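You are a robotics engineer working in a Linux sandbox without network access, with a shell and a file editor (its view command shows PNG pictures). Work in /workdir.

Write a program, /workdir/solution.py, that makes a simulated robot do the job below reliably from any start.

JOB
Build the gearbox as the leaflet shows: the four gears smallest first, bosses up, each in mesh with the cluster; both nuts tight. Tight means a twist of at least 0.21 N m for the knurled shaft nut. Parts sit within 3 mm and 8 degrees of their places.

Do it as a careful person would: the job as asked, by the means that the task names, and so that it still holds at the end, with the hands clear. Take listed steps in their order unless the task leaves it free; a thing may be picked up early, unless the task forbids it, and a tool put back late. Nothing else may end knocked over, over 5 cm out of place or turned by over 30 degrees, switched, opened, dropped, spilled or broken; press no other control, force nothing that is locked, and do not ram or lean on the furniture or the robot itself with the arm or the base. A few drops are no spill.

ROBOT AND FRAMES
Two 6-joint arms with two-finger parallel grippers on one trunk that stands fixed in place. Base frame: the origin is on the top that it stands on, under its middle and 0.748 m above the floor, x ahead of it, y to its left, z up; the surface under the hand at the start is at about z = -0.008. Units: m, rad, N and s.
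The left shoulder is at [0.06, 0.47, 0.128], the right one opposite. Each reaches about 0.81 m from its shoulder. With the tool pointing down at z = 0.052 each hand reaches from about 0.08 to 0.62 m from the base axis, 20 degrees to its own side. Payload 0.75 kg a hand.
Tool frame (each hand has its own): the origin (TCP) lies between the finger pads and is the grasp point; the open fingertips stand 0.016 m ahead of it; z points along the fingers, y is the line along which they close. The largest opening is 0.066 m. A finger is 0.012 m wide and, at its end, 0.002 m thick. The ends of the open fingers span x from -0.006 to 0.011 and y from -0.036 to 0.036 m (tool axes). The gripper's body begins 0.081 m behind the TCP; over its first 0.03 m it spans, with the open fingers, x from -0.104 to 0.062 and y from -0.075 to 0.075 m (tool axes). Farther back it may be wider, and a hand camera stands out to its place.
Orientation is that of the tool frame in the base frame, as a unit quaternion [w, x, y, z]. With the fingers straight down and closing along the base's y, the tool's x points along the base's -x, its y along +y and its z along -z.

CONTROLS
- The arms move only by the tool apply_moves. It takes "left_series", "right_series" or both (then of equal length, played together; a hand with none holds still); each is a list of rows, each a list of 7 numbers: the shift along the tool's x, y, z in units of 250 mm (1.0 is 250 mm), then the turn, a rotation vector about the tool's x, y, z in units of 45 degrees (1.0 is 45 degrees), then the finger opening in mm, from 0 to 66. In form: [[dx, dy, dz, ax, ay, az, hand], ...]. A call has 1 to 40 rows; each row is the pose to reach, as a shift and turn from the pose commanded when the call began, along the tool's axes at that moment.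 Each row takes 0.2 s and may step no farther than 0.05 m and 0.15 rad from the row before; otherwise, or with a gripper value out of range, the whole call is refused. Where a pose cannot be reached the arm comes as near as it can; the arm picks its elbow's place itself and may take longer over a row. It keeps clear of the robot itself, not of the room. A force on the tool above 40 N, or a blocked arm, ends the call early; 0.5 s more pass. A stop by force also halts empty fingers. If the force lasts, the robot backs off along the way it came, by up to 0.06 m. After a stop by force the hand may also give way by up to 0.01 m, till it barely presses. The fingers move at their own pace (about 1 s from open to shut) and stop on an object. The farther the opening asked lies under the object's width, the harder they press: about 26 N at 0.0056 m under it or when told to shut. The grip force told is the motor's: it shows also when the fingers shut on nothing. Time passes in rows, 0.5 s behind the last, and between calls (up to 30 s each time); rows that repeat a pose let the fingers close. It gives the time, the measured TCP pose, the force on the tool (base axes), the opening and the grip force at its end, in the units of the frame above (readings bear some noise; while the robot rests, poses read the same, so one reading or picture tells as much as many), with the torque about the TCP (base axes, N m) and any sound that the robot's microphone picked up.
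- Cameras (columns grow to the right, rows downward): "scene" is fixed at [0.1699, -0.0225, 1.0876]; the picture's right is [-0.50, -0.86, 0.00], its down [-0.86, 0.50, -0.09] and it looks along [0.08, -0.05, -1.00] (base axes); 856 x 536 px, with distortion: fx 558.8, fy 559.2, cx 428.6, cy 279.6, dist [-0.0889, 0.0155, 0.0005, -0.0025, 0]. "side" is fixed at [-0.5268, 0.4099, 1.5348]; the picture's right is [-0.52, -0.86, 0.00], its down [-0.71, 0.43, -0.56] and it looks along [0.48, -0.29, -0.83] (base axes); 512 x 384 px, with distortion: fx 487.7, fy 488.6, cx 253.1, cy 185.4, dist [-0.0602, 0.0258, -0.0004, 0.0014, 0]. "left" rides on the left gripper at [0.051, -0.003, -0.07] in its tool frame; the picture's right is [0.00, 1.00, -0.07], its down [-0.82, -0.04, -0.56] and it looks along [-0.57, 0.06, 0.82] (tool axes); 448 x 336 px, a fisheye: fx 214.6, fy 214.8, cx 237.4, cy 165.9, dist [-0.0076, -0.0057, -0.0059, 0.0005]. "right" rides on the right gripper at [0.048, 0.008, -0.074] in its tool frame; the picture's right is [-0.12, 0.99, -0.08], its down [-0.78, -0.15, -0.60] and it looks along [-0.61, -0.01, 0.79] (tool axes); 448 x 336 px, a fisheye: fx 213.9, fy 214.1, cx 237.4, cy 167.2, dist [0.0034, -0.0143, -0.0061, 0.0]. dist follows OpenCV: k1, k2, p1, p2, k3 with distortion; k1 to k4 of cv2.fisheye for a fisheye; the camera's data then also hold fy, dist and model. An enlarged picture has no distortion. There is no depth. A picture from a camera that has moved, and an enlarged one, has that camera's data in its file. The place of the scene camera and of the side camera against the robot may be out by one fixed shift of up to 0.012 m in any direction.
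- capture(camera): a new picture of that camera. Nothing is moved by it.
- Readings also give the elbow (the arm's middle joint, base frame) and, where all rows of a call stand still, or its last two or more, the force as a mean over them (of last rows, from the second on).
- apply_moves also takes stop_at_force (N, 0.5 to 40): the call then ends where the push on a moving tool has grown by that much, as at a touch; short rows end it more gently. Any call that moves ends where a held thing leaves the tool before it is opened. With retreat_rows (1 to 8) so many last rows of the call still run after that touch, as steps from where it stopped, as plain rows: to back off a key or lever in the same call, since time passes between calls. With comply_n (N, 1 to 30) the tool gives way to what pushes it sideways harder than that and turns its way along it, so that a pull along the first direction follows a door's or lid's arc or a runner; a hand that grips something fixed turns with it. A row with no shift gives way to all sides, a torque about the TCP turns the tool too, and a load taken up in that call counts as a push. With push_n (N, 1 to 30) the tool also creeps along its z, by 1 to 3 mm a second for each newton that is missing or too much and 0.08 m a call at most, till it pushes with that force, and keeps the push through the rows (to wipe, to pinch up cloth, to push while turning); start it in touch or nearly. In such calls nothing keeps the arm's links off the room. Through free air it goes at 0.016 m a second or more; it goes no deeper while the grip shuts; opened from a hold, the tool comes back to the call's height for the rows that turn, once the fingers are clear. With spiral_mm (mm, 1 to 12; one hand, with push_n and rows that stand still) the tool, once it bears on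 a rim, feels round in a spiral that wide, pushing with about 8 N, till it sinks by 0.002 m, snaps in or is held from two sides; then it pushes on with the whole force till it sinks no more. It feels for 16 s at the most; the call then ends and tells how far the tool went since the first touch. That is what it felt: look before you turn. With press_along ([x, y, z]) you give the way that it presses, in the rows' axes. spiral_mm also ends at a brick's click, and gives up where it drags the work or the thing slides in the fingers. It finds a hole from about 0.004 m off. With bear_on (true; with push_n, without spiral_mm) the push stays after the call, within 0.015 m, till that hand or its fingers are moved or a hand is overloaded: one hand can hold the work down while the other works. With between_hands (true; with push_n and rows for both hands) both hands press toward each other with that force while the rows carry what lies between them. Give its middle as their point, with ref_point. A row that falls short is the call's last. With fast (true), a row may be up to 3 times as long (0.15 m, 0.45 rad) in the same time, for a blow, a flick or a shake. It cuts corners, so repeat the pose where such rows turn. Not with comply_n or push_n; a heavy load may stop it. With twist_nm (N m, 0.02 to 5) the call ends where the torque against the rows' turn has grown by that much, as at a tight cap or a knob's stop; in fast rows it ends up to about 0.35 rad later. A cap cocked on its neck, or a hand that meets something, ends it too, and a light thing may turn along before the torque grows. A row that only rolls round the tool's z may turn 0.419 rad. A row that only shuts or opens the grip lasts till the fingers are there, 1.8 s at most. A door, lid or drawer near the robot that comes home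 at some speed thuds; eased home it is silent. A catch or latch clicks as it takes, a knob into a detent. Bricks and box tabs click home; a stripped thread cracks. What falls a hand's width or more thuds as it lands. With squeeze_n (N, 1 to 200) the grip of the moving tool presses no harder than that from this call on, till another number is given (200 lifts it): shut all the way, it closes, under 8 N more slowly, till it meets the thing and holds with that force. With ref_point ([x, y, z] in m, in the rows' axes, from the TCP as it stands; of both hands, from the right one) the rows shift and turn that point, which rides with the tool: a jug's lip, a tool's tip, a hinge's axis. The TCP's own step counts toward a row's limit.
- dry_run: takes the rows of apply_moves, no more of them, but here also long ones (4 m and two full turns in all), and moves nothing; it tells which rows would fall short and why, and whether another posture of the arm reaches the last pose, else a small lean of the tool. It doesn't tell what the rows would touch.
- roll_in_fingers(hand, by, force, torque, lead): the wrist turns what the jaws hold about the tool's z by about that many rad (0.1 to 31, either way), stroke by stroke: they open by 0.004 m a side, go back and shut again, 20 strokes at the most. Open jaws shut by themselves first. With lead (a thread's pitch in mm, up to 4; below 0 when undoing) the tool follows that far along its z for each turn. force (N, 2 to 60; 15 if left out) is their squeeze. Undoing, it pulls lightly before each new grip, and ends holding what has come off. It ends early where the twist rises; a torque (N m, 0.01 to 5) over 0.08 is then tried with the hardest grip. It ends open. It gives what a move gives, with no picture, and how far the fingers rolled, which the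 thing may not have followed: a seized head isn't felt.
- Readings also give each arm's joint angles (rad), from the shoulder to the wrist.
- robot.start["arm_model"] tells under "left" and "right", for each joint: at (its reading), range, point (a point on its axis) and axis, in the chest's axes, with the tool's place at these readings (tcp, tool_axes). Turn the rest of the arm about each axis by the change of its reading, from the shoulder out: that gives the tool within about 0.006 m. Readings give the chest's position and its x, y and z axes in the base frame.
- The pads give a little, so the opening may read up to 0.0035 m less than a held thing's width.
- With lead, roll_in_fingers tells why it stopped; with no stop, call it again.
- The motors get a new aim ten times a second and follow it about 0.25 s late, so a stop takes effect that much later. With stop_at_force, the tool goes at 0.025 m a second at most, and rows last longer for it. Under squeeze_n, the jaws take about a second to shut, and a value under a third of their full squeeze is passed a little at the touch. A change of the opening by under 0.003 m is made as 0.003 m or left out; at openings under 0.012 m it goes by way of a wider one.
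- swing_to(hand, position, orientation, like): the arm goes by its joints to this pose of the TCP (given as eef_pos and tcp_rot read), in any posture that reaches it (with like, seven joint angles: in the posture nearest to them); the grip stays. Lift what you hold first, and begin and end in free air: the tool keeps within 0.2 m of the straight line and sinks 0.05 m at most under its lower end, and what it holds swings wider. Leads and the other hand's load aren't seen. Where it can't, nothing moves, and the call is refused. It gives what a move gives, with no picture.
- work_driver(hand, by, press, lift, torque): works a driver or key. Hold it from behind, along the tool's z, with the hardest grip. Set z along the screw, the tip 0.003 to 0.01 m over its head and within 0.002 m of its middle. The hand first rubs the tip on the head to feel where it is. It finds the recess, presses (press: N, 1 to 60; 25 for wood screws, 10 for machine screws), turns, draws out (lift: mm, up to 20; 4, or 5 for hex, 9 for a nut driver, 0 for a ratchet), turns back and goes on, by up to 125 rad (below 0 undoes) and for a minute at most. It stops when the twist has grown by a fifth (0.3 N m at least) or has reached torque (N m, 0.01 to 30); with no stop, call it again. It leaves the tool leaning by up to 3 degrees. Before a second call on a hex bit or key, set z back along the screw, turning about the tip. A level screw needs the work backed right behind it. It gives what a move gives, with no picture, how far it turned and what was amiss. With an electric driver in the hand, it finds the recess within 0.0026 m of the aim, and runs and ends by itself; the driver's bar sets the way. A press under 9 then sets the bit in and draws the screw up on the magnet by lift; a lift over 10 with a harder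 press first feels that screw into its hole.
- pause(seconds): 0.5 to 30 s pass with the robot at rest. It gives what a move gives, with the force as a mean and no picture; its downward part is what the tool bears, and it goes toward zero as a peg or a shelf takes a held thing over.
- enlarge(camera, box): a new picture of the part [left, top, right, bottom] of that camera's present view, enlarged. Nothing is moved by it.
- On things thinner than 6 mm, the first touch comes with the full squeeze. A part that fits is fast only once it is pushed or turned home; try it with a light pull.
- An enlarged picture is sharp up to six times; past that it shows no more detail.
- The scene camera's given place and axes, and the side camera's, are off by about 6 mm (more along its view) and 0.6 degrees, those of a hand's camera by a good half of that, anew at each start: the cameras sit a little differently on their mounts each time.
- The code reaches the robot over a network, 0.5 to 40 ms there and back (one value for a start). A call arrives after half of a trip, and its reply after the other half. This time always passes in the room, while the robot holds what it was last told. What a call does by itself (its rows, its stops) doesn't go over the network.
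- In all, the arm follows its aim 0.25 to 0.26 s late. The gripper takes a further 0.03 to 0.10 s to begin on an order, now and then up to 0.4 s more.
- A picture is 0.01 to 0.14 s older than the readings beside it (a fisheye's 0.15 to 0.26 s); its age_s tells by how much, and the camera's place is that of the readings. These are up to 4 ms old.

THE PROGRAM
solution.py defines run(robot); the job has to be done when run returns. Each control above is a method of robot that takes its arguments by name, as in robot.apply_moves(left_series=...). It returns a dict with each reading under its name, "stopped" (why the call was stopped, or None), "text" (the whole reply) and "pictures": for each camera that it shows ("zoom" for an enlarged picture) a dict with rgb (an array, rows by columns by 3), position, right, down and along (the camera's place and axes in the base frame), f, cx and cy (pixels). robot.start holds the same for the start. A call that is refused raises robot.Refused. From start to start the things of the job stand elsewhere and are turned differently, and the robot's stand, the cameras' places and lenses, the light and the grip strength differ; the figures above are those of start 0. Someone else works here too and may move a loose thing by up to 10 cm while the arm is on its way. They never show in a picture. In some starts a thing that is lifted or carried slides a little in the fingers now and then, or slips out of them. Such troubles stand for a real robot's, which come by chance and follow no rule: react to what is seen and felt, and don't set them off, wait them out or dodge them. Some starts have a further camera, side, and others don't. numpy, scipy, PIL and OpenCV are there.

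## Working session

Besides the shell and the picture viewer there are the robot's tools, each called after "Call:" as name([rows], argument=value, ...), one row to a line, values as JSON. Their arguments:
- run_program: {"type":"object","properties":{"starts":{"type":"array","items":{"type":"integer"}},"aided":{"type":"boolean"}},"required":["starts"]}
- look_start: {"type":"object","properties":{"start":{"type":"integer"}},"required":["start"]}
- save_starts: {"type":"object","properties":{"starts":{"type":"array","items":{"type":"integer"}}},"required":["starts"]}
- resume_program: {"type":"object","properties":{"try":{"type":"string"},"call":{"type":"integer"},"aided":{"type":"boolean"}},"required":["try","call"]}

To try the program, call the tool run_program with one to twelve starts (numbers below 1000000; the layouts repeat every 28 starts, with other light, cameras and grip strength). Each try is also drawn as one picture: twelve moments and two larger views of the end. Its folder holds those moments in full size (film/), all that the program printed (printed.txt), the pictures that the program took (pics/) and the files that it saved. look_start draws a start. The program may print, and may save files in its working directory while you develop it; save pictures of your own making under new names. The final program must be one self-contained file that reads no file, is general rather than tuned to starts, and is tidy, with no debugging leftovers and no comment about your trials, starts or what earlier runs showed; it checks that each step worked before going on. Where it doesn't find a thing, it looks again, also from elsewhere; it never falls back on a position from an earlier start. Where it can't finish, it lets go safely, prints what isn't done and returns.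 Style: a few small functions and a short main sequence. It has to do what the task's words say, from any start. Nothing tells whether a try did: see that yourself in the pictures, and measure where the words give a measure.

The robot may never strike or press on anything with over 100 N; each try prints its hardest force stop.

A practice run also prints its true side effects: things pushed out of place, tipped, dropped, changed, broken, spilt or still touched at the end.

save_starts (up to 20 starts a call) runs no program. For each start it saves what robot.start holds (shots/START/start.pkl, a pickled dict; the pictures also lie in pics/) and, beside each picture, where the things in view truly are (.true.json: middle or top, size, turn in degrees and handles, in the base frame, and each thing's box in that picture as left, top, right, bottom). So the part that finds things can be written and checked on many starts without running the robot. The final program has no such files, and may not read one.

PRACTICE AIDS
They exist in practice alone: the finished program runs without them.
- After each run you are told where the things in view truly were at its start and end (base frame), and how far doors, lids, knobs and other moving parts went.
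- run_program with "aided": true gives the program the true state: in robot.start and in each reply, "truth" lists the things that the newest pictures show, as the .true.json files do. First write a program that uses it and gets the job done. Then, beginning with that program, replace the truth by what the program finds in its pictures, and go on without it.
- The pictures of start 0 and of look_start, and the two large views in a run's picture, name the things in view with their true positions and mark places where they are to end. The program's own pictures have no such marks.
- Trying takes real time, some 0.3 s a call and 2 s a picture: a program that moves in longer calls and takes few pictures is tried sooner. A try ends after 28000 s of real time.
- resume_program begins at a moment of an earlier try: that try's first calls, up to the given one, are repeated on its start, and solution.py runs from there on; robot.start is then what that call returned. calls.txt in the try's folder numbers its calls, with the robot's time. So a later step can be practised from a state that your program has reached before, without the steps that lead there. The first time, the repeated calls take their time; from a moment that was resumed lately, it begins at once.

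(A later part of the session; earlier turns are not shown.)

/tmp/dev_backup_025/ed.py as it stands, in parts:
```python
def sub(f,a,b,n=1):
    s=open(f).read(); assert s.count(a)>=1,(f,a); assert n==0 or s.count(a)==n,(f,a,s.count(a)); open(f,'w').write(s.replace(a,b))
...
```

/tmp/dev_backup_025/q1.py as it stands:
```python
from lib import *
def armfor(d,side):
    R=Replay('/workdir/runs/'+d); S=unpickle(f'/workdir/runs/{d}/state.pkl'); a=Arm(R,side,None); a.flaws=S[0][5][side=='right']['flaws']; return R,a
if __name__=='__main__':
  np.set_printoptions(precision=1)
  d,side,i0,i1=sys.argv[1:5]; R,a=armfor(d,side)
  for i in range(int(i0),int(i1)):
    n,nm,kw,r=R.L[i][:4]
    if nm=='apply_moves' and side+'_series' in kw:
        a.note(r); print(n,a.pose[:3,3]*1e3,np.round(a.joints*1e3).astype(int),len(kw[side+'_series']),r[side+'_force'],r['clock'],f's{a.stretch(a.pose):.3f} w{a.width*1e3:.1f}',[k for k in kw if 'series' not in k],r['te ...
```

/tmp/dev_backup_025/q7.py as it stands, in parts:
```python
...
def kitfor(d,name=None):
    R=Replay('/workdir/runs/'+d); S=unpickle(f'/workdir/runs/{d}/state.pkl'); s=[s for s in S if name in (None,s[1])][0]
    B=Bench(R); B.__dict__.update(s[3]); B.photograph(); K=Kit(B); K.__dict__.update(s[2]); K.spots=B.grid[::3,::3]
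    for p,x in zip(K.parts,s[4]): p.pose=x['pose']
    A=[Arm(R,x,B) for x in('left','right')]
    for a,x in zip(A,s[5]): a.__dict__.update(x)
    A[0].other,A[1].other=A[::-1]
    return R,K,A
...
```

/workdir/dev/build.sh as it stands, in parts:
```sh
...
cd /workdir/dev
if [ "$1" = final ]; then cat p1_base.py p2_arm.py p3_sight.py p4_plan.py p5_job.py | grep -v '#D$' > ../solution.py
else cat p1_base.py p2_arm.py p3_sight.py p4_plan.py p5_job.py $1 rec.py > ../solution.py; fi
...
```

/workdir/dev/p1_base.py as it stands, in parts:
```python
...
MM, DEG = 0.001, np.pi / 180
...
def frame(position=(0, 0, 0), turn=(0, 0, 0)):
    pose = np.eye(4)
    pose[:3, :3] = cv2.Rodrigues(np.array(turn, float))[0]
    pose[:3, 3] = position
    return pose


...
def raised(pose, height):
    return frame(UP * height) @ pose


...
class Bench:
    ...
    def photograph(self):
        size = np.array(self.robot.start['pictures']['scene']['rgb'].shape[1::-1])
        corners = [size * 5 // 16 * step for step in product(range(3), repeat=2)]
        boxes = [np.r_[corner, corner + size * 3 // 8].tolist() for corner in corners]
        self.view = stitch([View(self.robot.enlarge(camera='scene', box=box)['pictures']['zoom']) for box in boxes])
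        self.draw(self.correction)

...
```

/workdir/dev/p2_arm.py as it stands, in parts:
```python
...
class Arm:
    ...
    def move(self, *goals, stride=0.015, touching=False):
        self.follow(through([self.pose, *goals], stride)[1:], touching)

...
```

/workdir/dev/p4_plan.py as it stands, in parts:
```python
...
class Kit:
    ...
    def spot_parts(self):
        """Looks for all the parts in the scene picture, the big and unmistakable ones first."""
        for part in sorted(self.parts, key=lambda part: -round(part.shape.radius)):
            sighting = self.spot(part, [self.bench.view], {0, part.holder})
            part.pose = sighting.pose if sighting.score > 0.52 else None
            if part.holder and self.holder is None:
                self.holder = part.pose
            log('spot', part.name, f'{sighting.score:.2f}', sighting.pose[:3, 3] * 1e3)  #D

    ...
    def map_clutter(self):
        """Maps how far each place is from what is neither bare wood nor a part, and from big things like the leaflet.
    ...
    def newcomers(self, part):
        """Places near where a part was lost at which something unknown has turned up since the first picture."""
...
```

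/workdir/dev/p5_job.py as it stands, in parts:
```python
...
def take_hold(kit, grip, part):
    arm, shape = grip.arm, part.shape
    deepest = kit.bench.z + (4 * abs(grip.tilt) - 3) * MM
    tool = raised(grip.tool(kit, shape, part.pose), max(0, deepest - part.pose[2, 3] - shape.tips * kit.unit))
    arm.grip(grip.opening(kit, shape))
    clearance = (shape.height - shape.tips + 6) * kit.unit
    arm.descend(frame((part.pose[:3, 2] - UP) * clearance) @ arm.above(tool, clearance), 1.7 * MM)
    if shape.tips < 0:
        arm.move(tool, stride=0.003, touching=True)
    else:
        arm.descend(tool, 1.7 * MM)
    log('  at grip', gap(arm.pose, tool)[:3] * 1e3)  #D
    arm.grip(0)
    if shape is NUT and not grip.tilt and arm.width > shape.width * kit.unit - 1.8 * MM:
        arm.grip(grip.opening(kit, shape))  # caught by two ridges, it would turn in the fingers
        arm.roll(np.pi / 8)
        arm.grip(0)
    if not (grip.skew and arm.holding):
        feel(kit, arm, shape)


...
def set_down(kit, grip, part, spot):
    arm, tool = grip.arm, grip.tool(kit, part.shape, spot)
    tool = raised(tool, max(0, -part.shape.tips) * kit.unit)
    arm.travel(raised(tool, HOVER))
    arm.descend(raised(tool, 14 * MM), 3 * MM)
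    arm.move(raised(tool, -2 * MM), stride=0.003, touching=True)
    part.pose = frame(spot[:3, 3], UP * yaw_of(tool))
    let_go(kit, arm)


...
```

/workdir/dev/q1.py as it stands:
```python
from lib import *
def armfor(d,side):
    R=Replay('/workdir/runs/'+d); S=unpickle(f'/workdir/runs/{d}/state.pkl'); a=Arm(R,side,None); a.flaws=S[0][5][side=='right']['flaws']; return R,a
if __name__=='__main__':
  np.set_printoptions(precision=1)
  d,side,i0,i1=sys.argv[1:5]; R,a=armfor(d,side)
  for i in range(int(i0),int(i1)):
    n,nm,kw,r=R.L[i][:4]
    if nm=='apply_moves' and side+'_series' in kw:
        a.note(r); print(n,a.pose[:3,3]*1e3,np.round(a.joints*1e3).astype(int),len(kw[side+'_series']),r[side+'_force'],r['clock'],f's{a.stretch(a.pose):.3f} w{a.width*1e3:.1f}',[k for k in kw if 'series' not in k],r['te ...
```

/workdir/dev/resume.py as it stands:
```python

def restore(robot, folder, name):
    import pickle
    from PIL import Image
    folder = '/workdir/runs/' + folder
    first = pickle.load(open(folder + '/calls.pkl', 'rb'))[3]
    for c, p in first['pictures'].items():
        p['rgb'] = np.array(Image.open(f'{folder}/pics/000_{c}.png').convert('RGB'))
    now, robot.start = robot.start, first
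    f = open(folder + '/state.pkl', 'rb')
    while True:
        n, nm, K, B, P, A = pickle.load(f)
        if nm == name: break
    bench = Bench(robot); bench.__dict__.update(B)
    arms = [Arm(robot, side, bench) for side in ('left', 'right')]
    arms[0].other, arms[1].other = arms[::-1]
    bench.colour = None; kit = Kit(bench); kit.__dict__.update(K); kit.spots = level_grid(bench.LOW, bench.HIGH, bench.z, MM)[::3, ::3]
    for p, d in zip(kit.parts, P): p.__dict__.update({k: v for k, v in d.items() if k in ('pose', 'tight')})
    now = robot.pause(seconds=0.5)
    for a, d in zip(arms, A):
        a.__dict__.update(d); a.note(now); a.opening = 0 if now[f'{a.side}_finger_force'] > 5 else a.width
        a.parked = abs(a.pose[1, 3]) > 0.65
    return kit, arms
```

```bash
cd /workdir/dev && python q1.py 044_start90 left 396 412 | cut -c1-170; grep -E "calibration|shafts" ../runs/044_start90/log.txt | tail -2 | rev | cut -c1-90 | rev; python - <<'E'
import cv2,glob,numpy as np
fs=[f for n in ('0405','0413') for f in glob.glob('/workdir/runs/044_start90/ov/%s*'%n)]+[f for n in ('0329','0339') for f in glob.glob('/workdir/runs/044_start113/ov/%s*'%n)]
cv2.imwrite('/tmp/a.png',np.hstack([cv2.resize(cv2.imread(f),(360,360)) for f in fs]))
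E
./L 044_start113 262 284 150 | grep -v room; ./L 044_start113 345 380 120
```

```text
396 [234.4  50.6 146.8] [1171  215 1563   51 1156  -16] 3 [-0.5, 0.8, -9.6] 235.1 s0.779 w23.8 [] 
397 [234.4  50.6 146.8] [1171  215 1563   51 1156  -16] 2 [-0.9, 0.7, -9.1] 236.0 s0.779 w23.8 ['squeeze_n'] 
398 [152.9 228.4  49.3] [1196 -241 2484   54  693  -19] 14 [1.7, -1.6, 6.4] 239.5 s0.418 w23.8 [] 
399 [153.3 227.7  17.9] [1194 -142 2524   59  559  -26] 9 [0.3, -2.8, 7.5] 241.8 s0.400 w23.8 [] 
400 [153.6 227.8   9.3] [1200 -117 2540   40  511  -10] 7 [-1.4, 5.0, 4.8] 243.7 s0.393 w23.8 [] 
401 [157.7 229.4   9.5] [1188 -117 2539   29  513  -10] 2 [4.7, 7.1, 2.3] 244.8 s0.393 w34.8 ['squeeze_n'] 
402 [154.6 226.7  57.2] [1195 -262 2474   49  710  -16] 4 [0.3, 0.5, -11.1] 246.1 s0.423 w36.0 [] 
403 [153.1 227.5  42.2] [1197 -215 2489   54  668  -23] 13 [-1.5, -1.0, 6.9] 249.3 s0.416 w65.8 [] 
406 [152.6 228.8  40.2] [1196 -215 2498   56  658  -24] 2 [1.6, -4.4, 5.0] 251.8 s0.412 w41.8 ['squeeze_n'] 
407 [159.6 229.1  18. ] [1164 -141 2524   72  555  -59] 8 [0.9, -3.7, 5.8] 254.0 s0.400 w41.8 [] 
408 [159.2 229.    9.5] [1174 -118 2541   51  504  -47] 7 [-3.5, 5.7, 1.0] 255.9 s0.392 w41.8 [] 
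409 [158.7 229.    9.4] [1179 -117 2542   44  504  -33] 2 [-1.0, 2.4, 2.6] 257.0 s0.392 w25.8 ['squeeze_n'] 
410 [159.8 227.1  56.9] [1178 -259 2472   45  704  -37] 5 [0.2, 0.5, -10.9] 258.5 s0.424 w25.8 [] 
411 [235.1  51.3 150.6] [1166  212 1553   58 1172  -21] 13 [1.2, -3.4, 6.6] 261.7 s0.782 w25.8 [] 
[268] ===== bronze washer 154.4
[268] plan bronze washer 30 (14 17) left [ 30.    0.  -92.9 -68.7] None
[272]   inspect 0.67 [0.6 0.5] 
[272]   rivals ['18:0.33', '14:0.76']
[274]    descend 0 [-1.4 -0.8 -1. ]
[275]   at grip [-0.1  0.5  0.9]
[280]   depth [-2.6 -3.1]
[280]   held 0.57 w -1.1 [-0.6  0.1  0.9] 
[282]   plate [ 0.1 -0.4  0.3] 
[283]    descend 0 [-3.3 -1.1  5.6]
[346]    descend 2 [-1.   0.5 -1.7]
[348]    descend 3 [-0.   0.5  3.3]
[350]    descend 4 [-0.5 -0.1 -3.1]
[351]   enter [ -0.7  -0.2 -10.5] 0.92
[352]   sink 85 [-0.6  0.4 81.2] 
[353]   sink 70 [-0.8  1.1 67. ] 
[354]   sink 56 [-0.5  0.4 54. ] 
[355]   sink 43 [-0.6  0.9 41.7] 
[356]   sink 31 [-0.6  0.9 27.7] 
[361]   plate [-0.1  0.1 -0.1] 
[363]   on shaft 0.54 
[363]   seat 0.54 [-0.3 -0.1 -1.6]
[363] ===== spacer collar 358.6
[363] plan spacer collar 6 (0 6) right [ 0.   0.  29.4 52.4] None
[367]   inspect 0.66 [-0.8  0.3] 
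[367]   rivals ['51:0.03', '43:0.40', '13.5:0.71', '13.8:0.36', '47:0.40', '50:0.40', '39:0.40']
[369]    descend 0 [-1.5 -0.8 -1.6]
[371]    descend 1 [1.5 1.  0.1]
[373]    descend 2 [ 0.2  0.8 -0.9]
[374]    descend 0 [-0.6 -0.3 -0.3]
[374]   at grip [-0.5 -0.3 -0.3]
[379]   depth [-1.8 -1.2]
[379]   held 0.55 w -1.0 [-0.6  0.  -0.5] bash: rev: command not found
bash: rev: command not found
```

View /tmp/a.png

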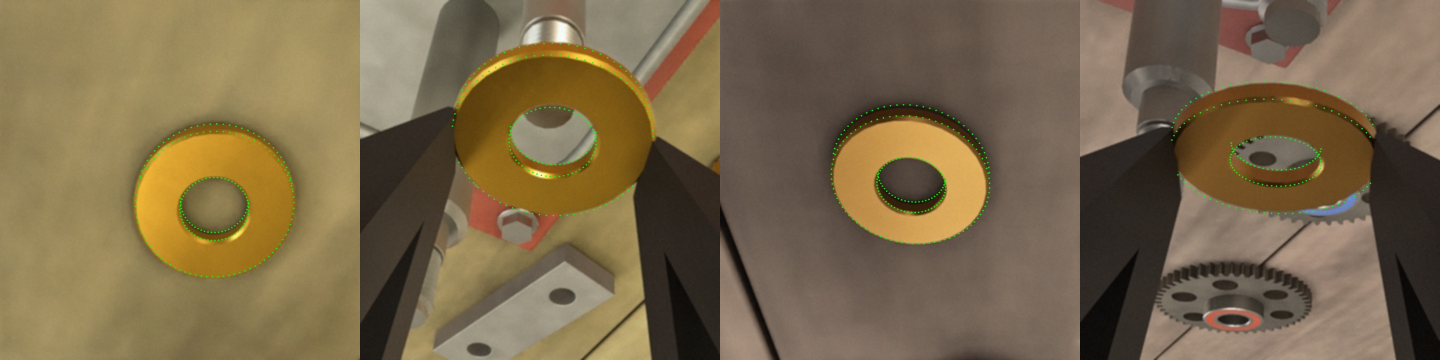

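```bash
cd /workdir/dev && python - <<'E'
from ed import *
sub('p5_job.py','arm.move(tool, stride=0.003, touching=True)','arm.move(tool, stride=0.0015, touching=True)')
sub('p5_job.py','arm.move(raised(tool, -2 * MM), stride=0.003, touching=True)','arm.move(raised(tool, -2 * MM), stride=0.0015, touching=True)')
sub('resume.py',"'tight'","'secured'")
E
cat > q44.py <<'E'
from q7 import *
for d,c,name,at in (('044_start131',1507,'second nut',(.131,-.192,0)),('040_start69',889,'first nut',(.18,-.222,0)),('040_start69',1101,'second nut',(.25,-.49,0))):
    R,K,A=kitfor(d,name); K.first_colour=K.bench.colour.copy(); R.i=c; K.bench.photograph()
    p=[p for p in K.parts if p.name==name][0]; p.pose=None; p.lost_at=frame(at); K.map_clutter(); list(K.newcomers(p))
R,K,A=kitfor('044_start131')
for p in K.parts: p.pose=None
log=lambda *a: 'nut' in a[1] and print(*a)
K.holder=None; K.spot_parts()
E
python q44.py; ./build.sh; python undef.py | grep -v "unused local"; cp p[1-5]_*.py v7/
```

```text
  newcomer 0.33 [ 306.   -203.     -7.93]
  newcomer 0.22 [ 243.   -446.     -7.93]
  newcomer 0.22 [ 306.   -173.     -7.93]
  newcomer 0.60 [ 147.   -221.      3.39]
  newcomer 0.19 [ 312.   -203.      3.39]
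  newcomer 0.13 [  15.   -536.      3.39]
  newcomer 0.65 [ 216.   -485.      3.39]
  newcomer 0.18 [  12.   -539.      3.39]
  newcomer 0.15 [ 315.   -203.      3.39]
spot bridge 0.86 [355.    87.    -7.93]
spot largest gear 0.66 [ 154.   -611.     -7.93]
spot large gear 0.82 [  79.   -316.     -7.93]
spot gear cluster 0.62 [271.     5.    -7.93]
spot small gear 0.74 [454.   184.    -7.93]
spot smallest gear 0.79 [ 302.   -362.     -7.93]
spot black shim 0.89 [261.   128.    25.84]
spot bronze washer 1.08 [267.   175.    25.84]
spot spacer collar 0.84 [ 174.   -352.     -7.93]
spot first nut 0.84 [ 131.   -192.     -7.93]
spot second nut 0.53 [373.   573.    -7.93]
1792 ../solution.py
unused globals {'run'}
```

```bash
cd /workdir/dev && python - <<'E'
import glob,re,collections,numpy as np
o=collections.defaultdict(dict)
for f in sorted(glob.glob('/workdir/runs/02[3-9]*/log.txt')+glob.glob('/workdir/runs/0[34]*/log.txt')):
    for l in open(f):
        m=re.search(r'\] spot (\D*) (\d\S+)',l)
        if m: o[m[1]][f.split('start')[1].split('/')[0]]=float(m[2])
for k,v in o.items(): print(k,len(v),' '.join(f'{s}({n})' for s,n in sorted((s,n) for n,s in v.items())[:9]),'median',np.median(list(v.values())))
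E
```

```text
bridge 65 0.52(88) 0.78(78) 0.78(81) 0.8(38) 0.81(41) 0.81(54) 0.81(90) 0.81(95) 0.82(113) median 0.84
largest gear 65 0.38(103) 0.6(38) 0.6(47) 0.6(73) 0.62(37) 0.64(35) 0.64(41) 0.66(131) 0.66(78) median 0.78
large gear 65 0.56(79) 0.6(78) 0.63(103) 0.65(95) 0.66(51) 0.68(49) 0.68(73) 0.69(105) 0.7(81) median 0.77
gear cluster 65 0.62(131) 0.63(103) 0.64(40) 0.66(74) 0.66(78) 0.67(53) 0.67(79) 0.67(86) 0.67(92) median 0.72
small gear 65 0.55(87) 0.56(35) 0.56(46) 0.58(70) 0.62(73) 0.63(50) 0.63(51) 0.64(37) 0.65(59) median 0.77
smallest gear 65 0.6(73) 0.62(78) 0.64(74) 0.65(45) 0.65(76) 0.67(51) 0.69(95) 0.7(33) 0.7(46) median 0.77
black shim 65 0.83(65) 0.84(32) 0.85(107) 0.85(119) 0.85(79) 0.85(91) 0.86(103) 0.86(105) 0.88(49) median 0.91
bronze washer 65 0.85(46) 0.86(103) 0.88(54) 0.88(73) 0.88(76) 0.9(58) 0.91(41) 0.91(84) 0.92(36) median 1.04
first nut 65 0.73(87) 0.74(59) 0.74(62) 0.75(73) 0.76(72) 0.76(78) 0.77(38) 0.77(65) 0.77(90) median 0.84
second nut 65 0.54(131) 0.55(103) 0.7(87) 0.72(59) 0.73(34) 0.73(90) 0.74(107) 0.74(33) 0.74(47) median 0.79
spacer collar 65 0.66(78) 0.68(38) 0.68(50) 0.68(61) 0.69(41) 0.69(73) 0.69(87) 0.71(45) 0.73(36) median 0.85
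```

```bash
cd /workdir/dev && python - <<'E'
from ed import *
sub('p4_plan.py','if sighting.score > 0.52 else None','if sighting.score > (0.64 if part.shape.small else 0.52) else None')
E
./build.sh; cp p[1-5]_*.py v7/
```

```text
1792 ../solution.py
```

Call:
run_program(starts=[131,94,96,97,98,99,100,101])

```text
start 131: the program ran to its end; ended at 1695 s after 1909 calls; force stops 8, the hardest at 60 N; side effects: carb leaflet was pushed out of place; picture: runs/045_start131/film.png
truly, at the start (base frame, m): bronze washer middle [0.268, 0.175, 0.026], turned -97.0 degrees; spacer collar middle [0.174, -0.353, -0.003], turned 77.0 degrees; black shim middle [0.262, 0.129, 0.026], turned -97.0 degrees; stepped gear cluster middle [0.271, 0.005, 0.031], turned -129.0 degrees; smallest gear middle [0.301, -0.363, -0.001], turned -80.0 degrees; small gear middle [0.456, 0.184, -0.001], turned 91.0 degrees; large gear middle [0.079, -0.315, -0.001], turned -4.0 degrees; largest gear middle [0.153, -0.612, -0.001], turned 80.0 degrees; bearing bridge middle [0.356, 0.087, -0.004], turned -119.0 degrees; knurled shaft nut middle [0.181, -0.478, -0.003], turned -84.0 degrees; knurled shaft nut middle [0.13, -0.191, -0.003], turned -13.0 degrees; leaflet middle [0.505, -0.25, 0.128], turned -94.0 degrees; knurled tower cap middle [0.291, 0.272, 0.005], turned -132.0 degrees; throttle slide middle [0.409, 0.29, 0.028], turned -72.0 degrees; red choke plunger middle [0.413, 0.337, 0.024], turned -97.0 degrees; orange air filter middle [0.329, 0.38, 0.013], turned -105.0 degrees
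truly, at the end (base frame, m): bronze washer middle [0.245, -0.139, 0.013], turned -109.0 degrees; spacer collar middle [0.238, -0.196, 0.018], turned -136.0 degrees; black shim middle [0.238, -0.195, 0.093], turned -114.0 degrees; stepped gear cluster middle [0.245, -0.139, 0.054], turned -136.0 degrees; smallest gear middle [0.238, -0.196, 0.033], turned -44.0 degrees; small gear middle [0.238, -0.196, 0.05], turned 34.0 degrees; large gear middle [0.238, -0.195, 0.067], turned -27.0 degrees; largest gear middle [0.238, -0.195, 0.083], turned 157.0 degrees; bearing bridge middle [0.241, -0.168, 0.1], turned -97.0 degrees; knurled shaft nut middle [0.181, -0.478, -0.003], turned -84.0 degrees; knurled shaft nut middle [0.238, -0.196, 0.112], turned 0.0 degrees; red fibre gasket middle [0.367, 0.87, 0.018], turned -97.0 degrees; float chamber lid middle [0.411, 0.774, -0.002], turned -97.0 degrees
Stopped: the second nut could not be put in its place: stopped in row 6 (left hand): the force on the tool passed its limit at 46 N (the readings are from after the stop); the commanded pose is now the measured one. Not done: second nut.

start 94: the program ran to its end; ended at 583 s after 392 calls; force stops 0; side effects: none; picture: runs/045_start94/film.png
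truly, at the start (base frame, m): bronze washer middle [0.274, 0.335, 0.031], turned -96.0 degrees; spacer collar middle [0.402, -0.098, 0.002], turned 120.0 degrees; black shim middle [0.271, 0.288, 0.031], turned -93.0 degrees; stepped gear cluster middle [0.258, 0.173, 0.036], turned 57.0 degrees; smallest gear middle [0.353, 0.395, 0.004], turned -176.0 degrees; small gear middle [0.347, -0.223, 0.004], turned -99.0 degrees; large gear middle [0.082, -0.269, 0.004], turned -69.0 degrees; largest gear middle [0.411, -0.389, 0.004], turned -69.0 degrees; bearing bridge middle [0.565, 0.152, 0.001], turned 1.0 degrees; knurled shaft nut middle [0.224, -0.335, 0.002], turned 11.0 degrees; knurled shaft nut middle [0.361, -0.057, 0.002], turned -32.0 degrees; throttle slide middle [0.406, 0.458, 0.033], turned -68.0 degrees; knurled tower cap middle [0.294, 0.453, 0.01], turned -113.0 degrees; red choke plunger middle [0.408, 0.505, 0.029], turned -93.0 degrees; orange air filter middle [0.236, 0.529, 0.018], turned -124.0 degrees; silver pilot jet middle [0.41, 0.553, 0.026], turned -93.0 degrees
truly, at the end (base frame, m): bronze washer middle [0.272, 0.018, 0.018], turned -82.0 degrees; spacer collar middle [0.269, -0.038, 0.023], turned 18.0 degrees; black shim middle [0.271, 0.288, 0.031], turned -93.0 degrees; stepped gear cluster middle [0.272, 0.019, 0.059], turned 48.0 degrees; smallest gear middle [0.269, -0.038, 0.038], turned -93.0 degrees; small gear middle [0.347, -0.223, 0.004], turned -99.0 degrees; large gear middle [0.082, -0.269, 0.004], turned -69.0 degrees; largest gear middle [0.411, -0.389, 0.004], turned -69.0 degrees; bearing bridge middle [0.565, 0.152, 0.001], turned 1.0 degrees; knurled shaft nut middle [0.224, -0.335, 0.002], turned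 11.0 degrees; knurled shaft nut middle [0.361, -0.057, 0.002], turned -32.0 degrees; slide spring middle [0.301, 0.638, 0.008], turned -41.0 degrees; orange air filter middle [0.236, 0.529, 0.018], turned -124.0 degrees; brass main jet middle [0.413, 0.601, 0.024], turned -93.0 degrees; silver pilot jet middle [0.41, 0.553, 0.026], turned -93.0 degrees; knurled tower cap middle [0.294, 0.453, 0.01], turned -113.0 degrees
Stopped: the smallest gear could not be put in its place: it is off its seat, and too low to be gripped. Not done: smallest gear, small gear, large gear, largest gear, black shim, bridge, first nut, second nut.

start 96: the program ran to its end; ended at 1224 s after 1174 calls; force stops 0; side effects: none; picture: runs/045_start96/film.png
truly, at the start (base frame, m): bronze washer middle [0.214, 0.188, 0.026], turned -91.0 degrees; spacer collar middle [0.308, -0.275, -0.003], turned -140.0 degrees; black shim middle [0.213, 0.14, 0.026], turned -91.0 degrees; stepped gear cluster middle [0.327, 0.073, 0.032], turned -164.0 degrees; smallest gear middle [0.074, -0.323, -0.001], turned 81.0 degrees; small gear middle [0.289, -0.578, -0.001], turned 1.0 degrees; large gear middle [0.229, -0.347, -0.001], turned 2.0 degrees; largest gear middle [0.31, 0.201, -0.001], turned 124.0 degrees; bearing bridge middle [0.038, 0.192, -0.004], turned -13.0 degrees; knurled shaft nut middle [0.089, -0.094, -0.003], turned -121.0 degrees; knurled shaft nut middle [0.303, -0.001, -0.003], turned -97.0 degrees; throttle slide middle [0.343, 0.31, 0.03], turned -66.0 degrees; leaflet middle [0.505, -0.297, 0.121], turned -88.0 degrees; knurled tower cap middle [0.239, 0.307, 0.006], turned -56.0 degrees; red choke plunger middle [0.343, 0.36, 0.026],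 turned -91.0 degrees; orange air filter middle [0.183, 0.357, 0.014], turned -48.0 degrees
truly, at the end (base frame, m): bronze washer middle [0.221, -0.128, 0.013], turned -81.0 degrees; spacer collar middle [0.22, -0.185, 0.018], turned -59.0 degrees; black shim middle [0.22, -0.186, 0.095], turned -117.0 degrees; stepped gear cluster middle [0.222, -0.128, 0.055], turned -133.0 degrees; smallest gear middle [0.221, -0.185, 0.033], turned 41.0 degrees; small gear middle [0.22, -0.185, 0.051], turned 104.0 degrees; large gear middle [0.221, -0.185, 0.068], turned 27.0 degrees; largest gear middle [0.221, -0.186, 0.085], turned 87.0 degrees; bearing bridge middle [0.222, -0.156, 0.102], turned -91.0 degrees; knurled shaft nut middle [0.22, -0.185, 0.114], turned -145.0 degrees; knurled shaft nut middle [0.222, -0.128, 0.114], turned -127.0 degrees; red fibre gasket middle [0.246, 0.888, 0.018], turned -91.0 degrees; float chamber lid middle [0.298, 0.797, -0.002], turned -91.0 degrees
The gearbox is built.

start 97: the program ran to its end; ended at 4072 s after 1875 calls; force stops 0; side effects: gb nut on the floor; picture: runs/045_start97/film.png
truly, at the start (base frame, m): bronze washer middle [0.221, 0.214, 0.036], turned -85.0 degrees; spacer collar middle [0.374, -0.138, 0.006], turned 49.0 degrees; black shim middle [0.225, 0.165, 0.036], turned -85.0 degrees; stepped gear cluster middle [0.361, 0.176, 0.041], turned -108.0 degrees; smallest gear middle [0.079, 0.176, 0.008], turned -5.0 degrees; small gear middle [0.094, -0.281, 0.008], turned 174.0 degrees; large gear middle [0.207, -0.36, 0.008], turned 39.0 degrees; largest gear middle [0.339, -0.501, 0.008], turned 74.0 degrees; bearing bridge middle [0.131, 0.0, 0.005], turned -122.0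 degrees; knurled shaft nut middle [0.248, -0.496, 0.006], turned 25.0 degrees; knurled shaft nut middle [0.185, -0.224, 0.006], turned -99.0 degrees; leaflet middle [0.587, -0.118, 0.133], turned -91.0 degrees; knurled tower cap middle [0.252, 0.301, 0.015], turned -127.0 degrees; throttle slide middle [0.337, 0.346, 0.04], turned -60.0 degrees; red choke plunger middle [0.331, 0.398, 0.036], turned -85.0 degrees; orange air filter middle [0.203, 0.384, 0.024], turned -87.0 degrees
truly, at the end (base frame, m): bronze washer middle [0.261, -0.099, 0.022], turned -69.0 degrees; spacer collar middle [0.267, -0.158, 0.027], turned 76.0 degrees; black shim middle [0.267, -0.157, 0.106], turned -102.0 degrees; stepped gear cluster middle [0.262, -0.099, 0.065], turned -129.0 degrees; smallest gear middle [0.267, -0.158, 0.043], turned -39.0 degrees; small gear middle [0.266, -0.158, 0.06], turned 155.0 degrees; large gear middle [0.267, -0.157, 0.078], turned 33.0 degrees; largest gear middle [0.267, -0.157, 0.095], turned 141.0 degrees; bearing bridge middle [0.264, -0.128, 0.113], turned -85.0 degrees; knurled shaft nut middle [0.248, -0.496, 0.006], turned 25.0 degrees; knurled shaft nut middle [-0.514, 1.076, -0.734], turned 109.0 degrees; float chamber lid middle [0.241, 0.828, 0.006], turned -85.0 degrees; blue fuel union middle [0.304, 0.857, 0.005], turned 125.0 degrees; slide spring middle [0.279, 0.533, 0.011], turned -37.0 degrees; brass main jet middle [0.323, 0.502, 0.03], turned -85.0 degrees; leaflet middle [0.473, 0.671, 0.133], turned -85.0 degrees
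Stopped: the first nut could not be put in its place: it is nowhere to be seen. Not done: first nut, second nut.

start 98: the program ran to its end; ended at 1261 s after 886 calls; force stops 0; side effects: none; picture: runs/045_start98/film.png
truly, at the start (base frame, m): bronze washer middle [0.265, 0.195, 0.029], turned -91.0 degrees; spacer collar middle [0.36, -0.103, -0.001], turned -12.0 degrees; black shim middle [0.265, 0.145, 0.029], turned -91.0 degrees; stepped gear cluster middle [0.276, 0.028, 0.035], turned 31.0 degrees; smallest gear middle [0.161, -0.343, 0.001], turned -120.0 degrees; small gear middle [0.484, -0.495, 0.001], turned 6.0 degrees; large gear middle [0.465, 0.171, 0.001], turned 146.0 degrees; largest gear middle [0.313, -0.531, 0.001], turned -172.0 degrees; bearing bridge middle [0.163, 0.019, -0.002], turned 63.0 degrees; knurled shaft nut middle [0.377, 0.015, -0.001], turned -131.0 degrees; knurled shaft nut middle [0.401, 0.098, -0.001], turned -95.0 degrees; throttle slide middle [0.393, 0.322, 0.029], turned -66.0 degrees; knurled tower cap middle [0.339, 0.287, 0.007], turned -95.0 degrees; leaflet middle [0.535, -0.209, 0.129], turned -90.0 degrees; red choke plunger middle [0.393, 0.369, 0.026], turned -91.0 degrees; silver pilot jet middle [0.394, 0.417, 0.023], turned -91.0 degrees
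truly, at the end (base frame, m): bronze washer middle [0.275, -0.12, 0.015], turned -91.0 degrees; spacer collar middle [0.274, -0.18, 0.021], turned -117.0 degrees; black shim middle [0.274, -0.18, 0.1], turned -110.0 degrees; stepped gear cluster middle [0.275, -0.12, 0.059], turned 41.0 degrees; smallest gear middle [0.274, -0.179, 0.037], turned 21.0 degrees; small gear middle [0.274, -0.18, 0.054], turned 128.0 degrees; large gear middle [0.274, -0.179, 0.072], turned 112.0 degrees; largest gear middle [0.274, -0.18, 0.09], turned -99.0 degrees; bearing bridge middle [0.275, -0.15, 0.108], turned 89.0 degrees; knurled shaft nut middle [0.275, -0.12, 0.121], turned 146.0 degrees; knurled shaft nut middle [0.274, -0.18, 0.12], turned -102.0 degrees; float chamber lid middle [0.348, 0.838, -0.001], turned -43.0 degrees; orange air filter middle [0.238, 0.45, 0.015], turned -98.0 degrees; slide spring middle [0.298, 0.485, 0.006], turned -144.0 degrees; blue fuel union middle [0.411, 0.827, -0.002], turned 119.0 degrees
The gearbox is built.

start 99: the program ran to its end; ended at 1207 s after 802 calls; force stops 0; side effects: none; picture: runs/045_start99/film.png
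truly, at the start (base frame, m): bronze washer middle [0.243, 0.266, 0.034], turned -84.0 degrees; spacer collar middle [0.193, -0.111, 0.005], turned 81.0 degrees; black shim middle [0.247, 0.219, 0.034], turned -84.0 degrees; stepped gear cluster middle [0.131, 0.157, 0.039], turned 21.0 degrees; smallest gear middle [0.423, -0.261, 0.007], turned -19.0 degrees; small gear middle [0.087, -0.095, 0.007], turned -88.0 degrees; large gear middle [0.249, -0.381, 0.007], turned 94.0 degrees; largest gear middle [0.112, -0.212, 0.007], turned 23.0 degrees; bearing bridge middle [0.339, 0.178, 0.004], turned 30.0 degrees; knurled shaft nut middle [0.421, -0.475, 0.005], turned 153.0 degrees; knurled shaft nut middle [0.286, -0.247, 0.005], turned -44.0 degrees; leaflet middle [0.564, 0.006, 0.127], turned -86.0 degrees; throttle slide middle [0.355, 0.407, 0.036], turned -59.0 degrees; knurled tower cap middle [0.216, 0.399, 0.013], turned -51.0 degrees
truly, at the end (base frame, m): bronze washer middle [0.29, -0.046, 0.02], turned -89.0 degrees; spacer collar middle [0.295, -0.103, 0.026], turned 53.0 degrees; black shim middle [0.295, -0.103, 0.101], turned -101.0 degrees; stepped gear cluster middle [0.29, -0.046, 0.062], turned 79.0 degrees; smallest gear middle [0.296, -0.102, 0.041], turned 28.0 degrees; small gear middle [0.295, -0.103, 0.057], turned -116.0 degrees; large gear middle [0.295, -0.103, 0.074], turned 133.0 degrees; largest gear middle [0.296, -0.103, 0.091], turned 6.0 degrees; bearing bridge middle [0.292, -0.074, 0.108], turned -85.0 degrees; knurled shaft nut middle [0.289, -0.047, 0.121], turned -68.0 degrees; knurled shaft nut middle [0.295, -0.103, 0.12], turned 66.0 degrees; float chamber lid middle [0.25, 0.881, 0.005], turned -84.0 degrees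; red fibre gasket middle [0.186, 0.965, 0.025], turned -84.0 degrees; slide spring middle [0.291, 0.574, 0.01], turned -83.0 degrees; brass main jet middle [0.339, 0.551, 0.027], turned -84.0 degrees; silver pilot jet middle [0.344, 0.503, 0.029], turned -84.0 degrees
The gearbox is built.

start 100: the program ran to its end; ended at 1129 s after 635 calls; force stops 0; side effects: none; picture: runs/045_start100/film.png
truly, at the start (base frame, m): bronze washer middle [0.224, 0.273, 0.035], turned -87.0 degrees; spacer collar middle [0.207, -0.207, 0.006], turned -89.0 degrees; black shim middle [0.227, 0.226, 0.035], turned -87.0 degrees; stepped gear cluster middle [0.056, 0.179, 0.04], turned -134.0 degrees; smallest gear middle [0.212, -0.336, 0.008], turned 156.0 degrees; small gear middle [0.383, -0.368, 0.008], turned 6.0 degrees; large gear middle [0.36, 0.273, 0.008], turned -43.0 degrees; largest gear middle [0.08, -0.149, 0.008], turned 76.0 degrees; bearing bridge middle [0.342, 0.089, 0.005], turned 48.0 degrees; knurled shaft nut middle [0.439, 0.149, 0.006], turned -138.0 degrees; knurled shaft nut middle [0.35, -0.235, 0.006], turned 60.0 degrees; leaflet middle [0.576, -0.104, 0.136], turned -86.0 degrees; throttle slide middle [0.344, 0.402, 0.04], turned -62.0 degrees; knurled tower cap middle [0.204, 0.408, 0.016], turned -137.0 degrees; red choke plunger middle [0.341, 0.454, 0.036], turned -87.0 degrees; silver pilot jet middle [0.338, 0.507, 0.033], turned -87.0 degrees
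truly, at the end (base frame, m): bronze washer middle [0.255, -0.041, 0.022], turned -81.0 degrees; spacer collar middle [0.258, -0.098, 0.027], turned -101.0 degrees; black shim middle [0.258, -0.098, 0.103], turned -78.0 degrees; stepped gear cluster middle [0.255, -0.041, 0.064], turned -101.0 degrees; smallest gear middle [0.258, -0.098, 0.042], turned -176.0 degrees; small gear middle [0.258, -0.098, 0.059], turned 52.0 degrees; large gear middle [0.258, -0.098, 0.076], turned -106.0 degrees; largest gear middle [0.258, -0.098, 0.093], turned 54.0 degrees; bearing bridge middle [0.257, -0.07, 0.11], turned 92.0 degrees; knurled shaft nut middle [0.258, -0.098, 0.122], turned -126.0 degrees; knurled shaft nut middle [0.255, -0.041, 0.122], turned 56.0 degrees; slide spring middle [0.238, 0.586, 0.012], turned -54.0 degrees; orange air filter middle [0.227, 0.509, 0.024], turned -36.0 degrees; brass main jet middle [0.335, 0.559, 0.031], turned -87.0 degrees; blue fuel union middle [0.328, 0.914, 0.006], turned 123.0 degrees; silver pilot jet middle [0.338, 0.507, 0.033], turned -87.0 degrees
The gearbox is built.

start 101: the program ran to its end; ended at 1152 s after 847 calls; force stops 0; side effects: none; picture: runs/045_start101/film.png
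truly, at the start (base frame, m): bronze washer middle [0.249, 0.295, 0.033], turned -91.0 degrees; spacer collar middle [0.411, -0.045, 0.004], turned 93.0 degrees; black shim middle [0.248, 0.248, 0.033], turned -91.0 degrees; stepped gear cluster middle [0.423, 0.283, 0.038], turned -69.0 degrees; smallest gear middle [0.362, -0.423, 0.006], turned -81.0 degrees; small gear middle [0.232, -0.304, 0.006], turned 28.0 degrees; large gear middle [0.317, 0.116, 0.006], turned -90.0 degrees; largest gear middle [0.353, -0.283, 0.006], turned 176.0 degrees; bearing bridge middle [0.143, -0.018, 0.003], turned -91.0 degrees; knurled shaft nut middle [0.275, -0.422, 0.004], turned 1.0 degrees; knurled shaft nut middle [0.36, -0.176, 0.004], turned -132.0 degrees; leaflet middle [0.565, -0.085, 0.131], turned -94.0 degrees; throttle slide middle [0.377, 0.425, 0.034], turned -66.0 degrees; knurled tower cap middle [0.247, 0.402, 0.012], turned -44.0 degrees; red choke plunger middle [0.377, 0.471, 0.03], turned -91.0 degrees; orange air filter middle [0.295, 0.488, 0.019], turned -110.0 degrees
truly, at the end (base frame, m): bronze washer middle [0.259, -0.021, 0.019], turned -81.0 degrees; spacer collar middle [0.258, -0.077, 0.025], turned -2.0 degrees; black shim middle [0.258, -0.077, 0.1], turned -80.0 degrees; stepped gear cluster middle [0.259, -0.02, 0.061], turned -102.0 degrees; smallest gear middle [0.257, -0.076, 0.039], turned -17.0 degrees; small gear middle [0.258, -0.076, 0.056], turned 11.0 degrees; large gear middle [0.257, -0.077, 0.073], turned -88.0 degrees; largest gear middle [0.257, -0.077, 0.09], turned -145.0 degrees; bearing bridge middle [0.258, -0.048, 0.107], turned -92.0 degrees; knurled shaft nut middle [0.257, -0.077, 0.119], turned 160.0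 degrees; knurled shaft nut middle [0.258, -0.02, 0.119], turned 35.0 degrees; slide spring middle [0.319, 0.594, 0.01], turned -59.0 degrees; red fibre gasket middle [0.276, 0.996, 0.024], turned -91.0 degrees; brass main jet middle [0.379, 0.565, 0.025], turned -91.0 degrees; orange air filter middle [0.295, 0.488, 0.019], turned -110.0 degrees; silver pilot jet middle [0.378, 0.518, 0.027], turned -91.0 degrees
The gearbox is built.
```

```bash
cd /workdir/dev; ls; wc -l p[1-5]_*.py; ls ../runs | tail -12
```

```text
L
base_2.pkl
base_28.pkl
build.sh
e1.py
e2.py
e3.py
ed.py
exp1.py
exp10.py
exp11.py
exp12.py
exp13.py
exp14.py
exp15.py
exp16.py
exp2.py
exp3.py
exp4.py
exp5.py
exp6.py
exp7.py
exp8.py
exp9.py
h1.py
h2.py
kin0.py
lib.py
meas.py
meas2.py
meas3.py
mkplate.py
mont.py
nuts.pkl
o1.txt
o2.txt
old
p1_base.py
p2_arm.py
p3_sight.py
p4_plan.py
p5_job.py
pl
pm.py
pm2.py
pm3.py
pm4.py
pm5.py
pv.py
q1.py
q10.py
q11.py
q12.pkl
q12.py
q13.py
q14.py
q15.py
q16.py
q17.py
q18.py
q19.py
q2.py
q20.py
q21.py
q22.py
q23.py
q24.pkl
q24.py
q25.npy
q25.py
q26.py
q27.py
q28.py
q29.py
q3.py
q30.py
q31.py
q32.pkl
q32.py
q33.py
q34.py
q35.py
q36.py
q37.py
q38.py
q39.py
q4.py
q40.py
q41.py
q42.py
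q43.py
q44.py
q5.py
q6.py
q7.py
q8.py
q9.py
rec.py
reg0.py
reg_0.pkl
reg_2.pkl
reg_5.pkl
resume.py
seqs.pkl
t1.py
t10.py
t11.py
t12.py
t13.py
t14.py
t15.py
t16.py
t2.py
t3.py
t4.py
t5.py
t6.py
t7.py
t8.py
t9.py
undef.py
util.py
v1
v2
v3
v4
v5
v6
v7
v9.py
views_2.pkl
views_28.pkl
x1.py
  258 p1_base.py
  344 p2_arm.py
  262 p3_sight.py
  317 p4_plan.py
  574 p5_job.py
 1755 total
044_start87
044_start90
044_start93
044_start95
045_start100
045_start101
045_start131
045_start94
045_start96
045_start97
045_start98
045_start99
```

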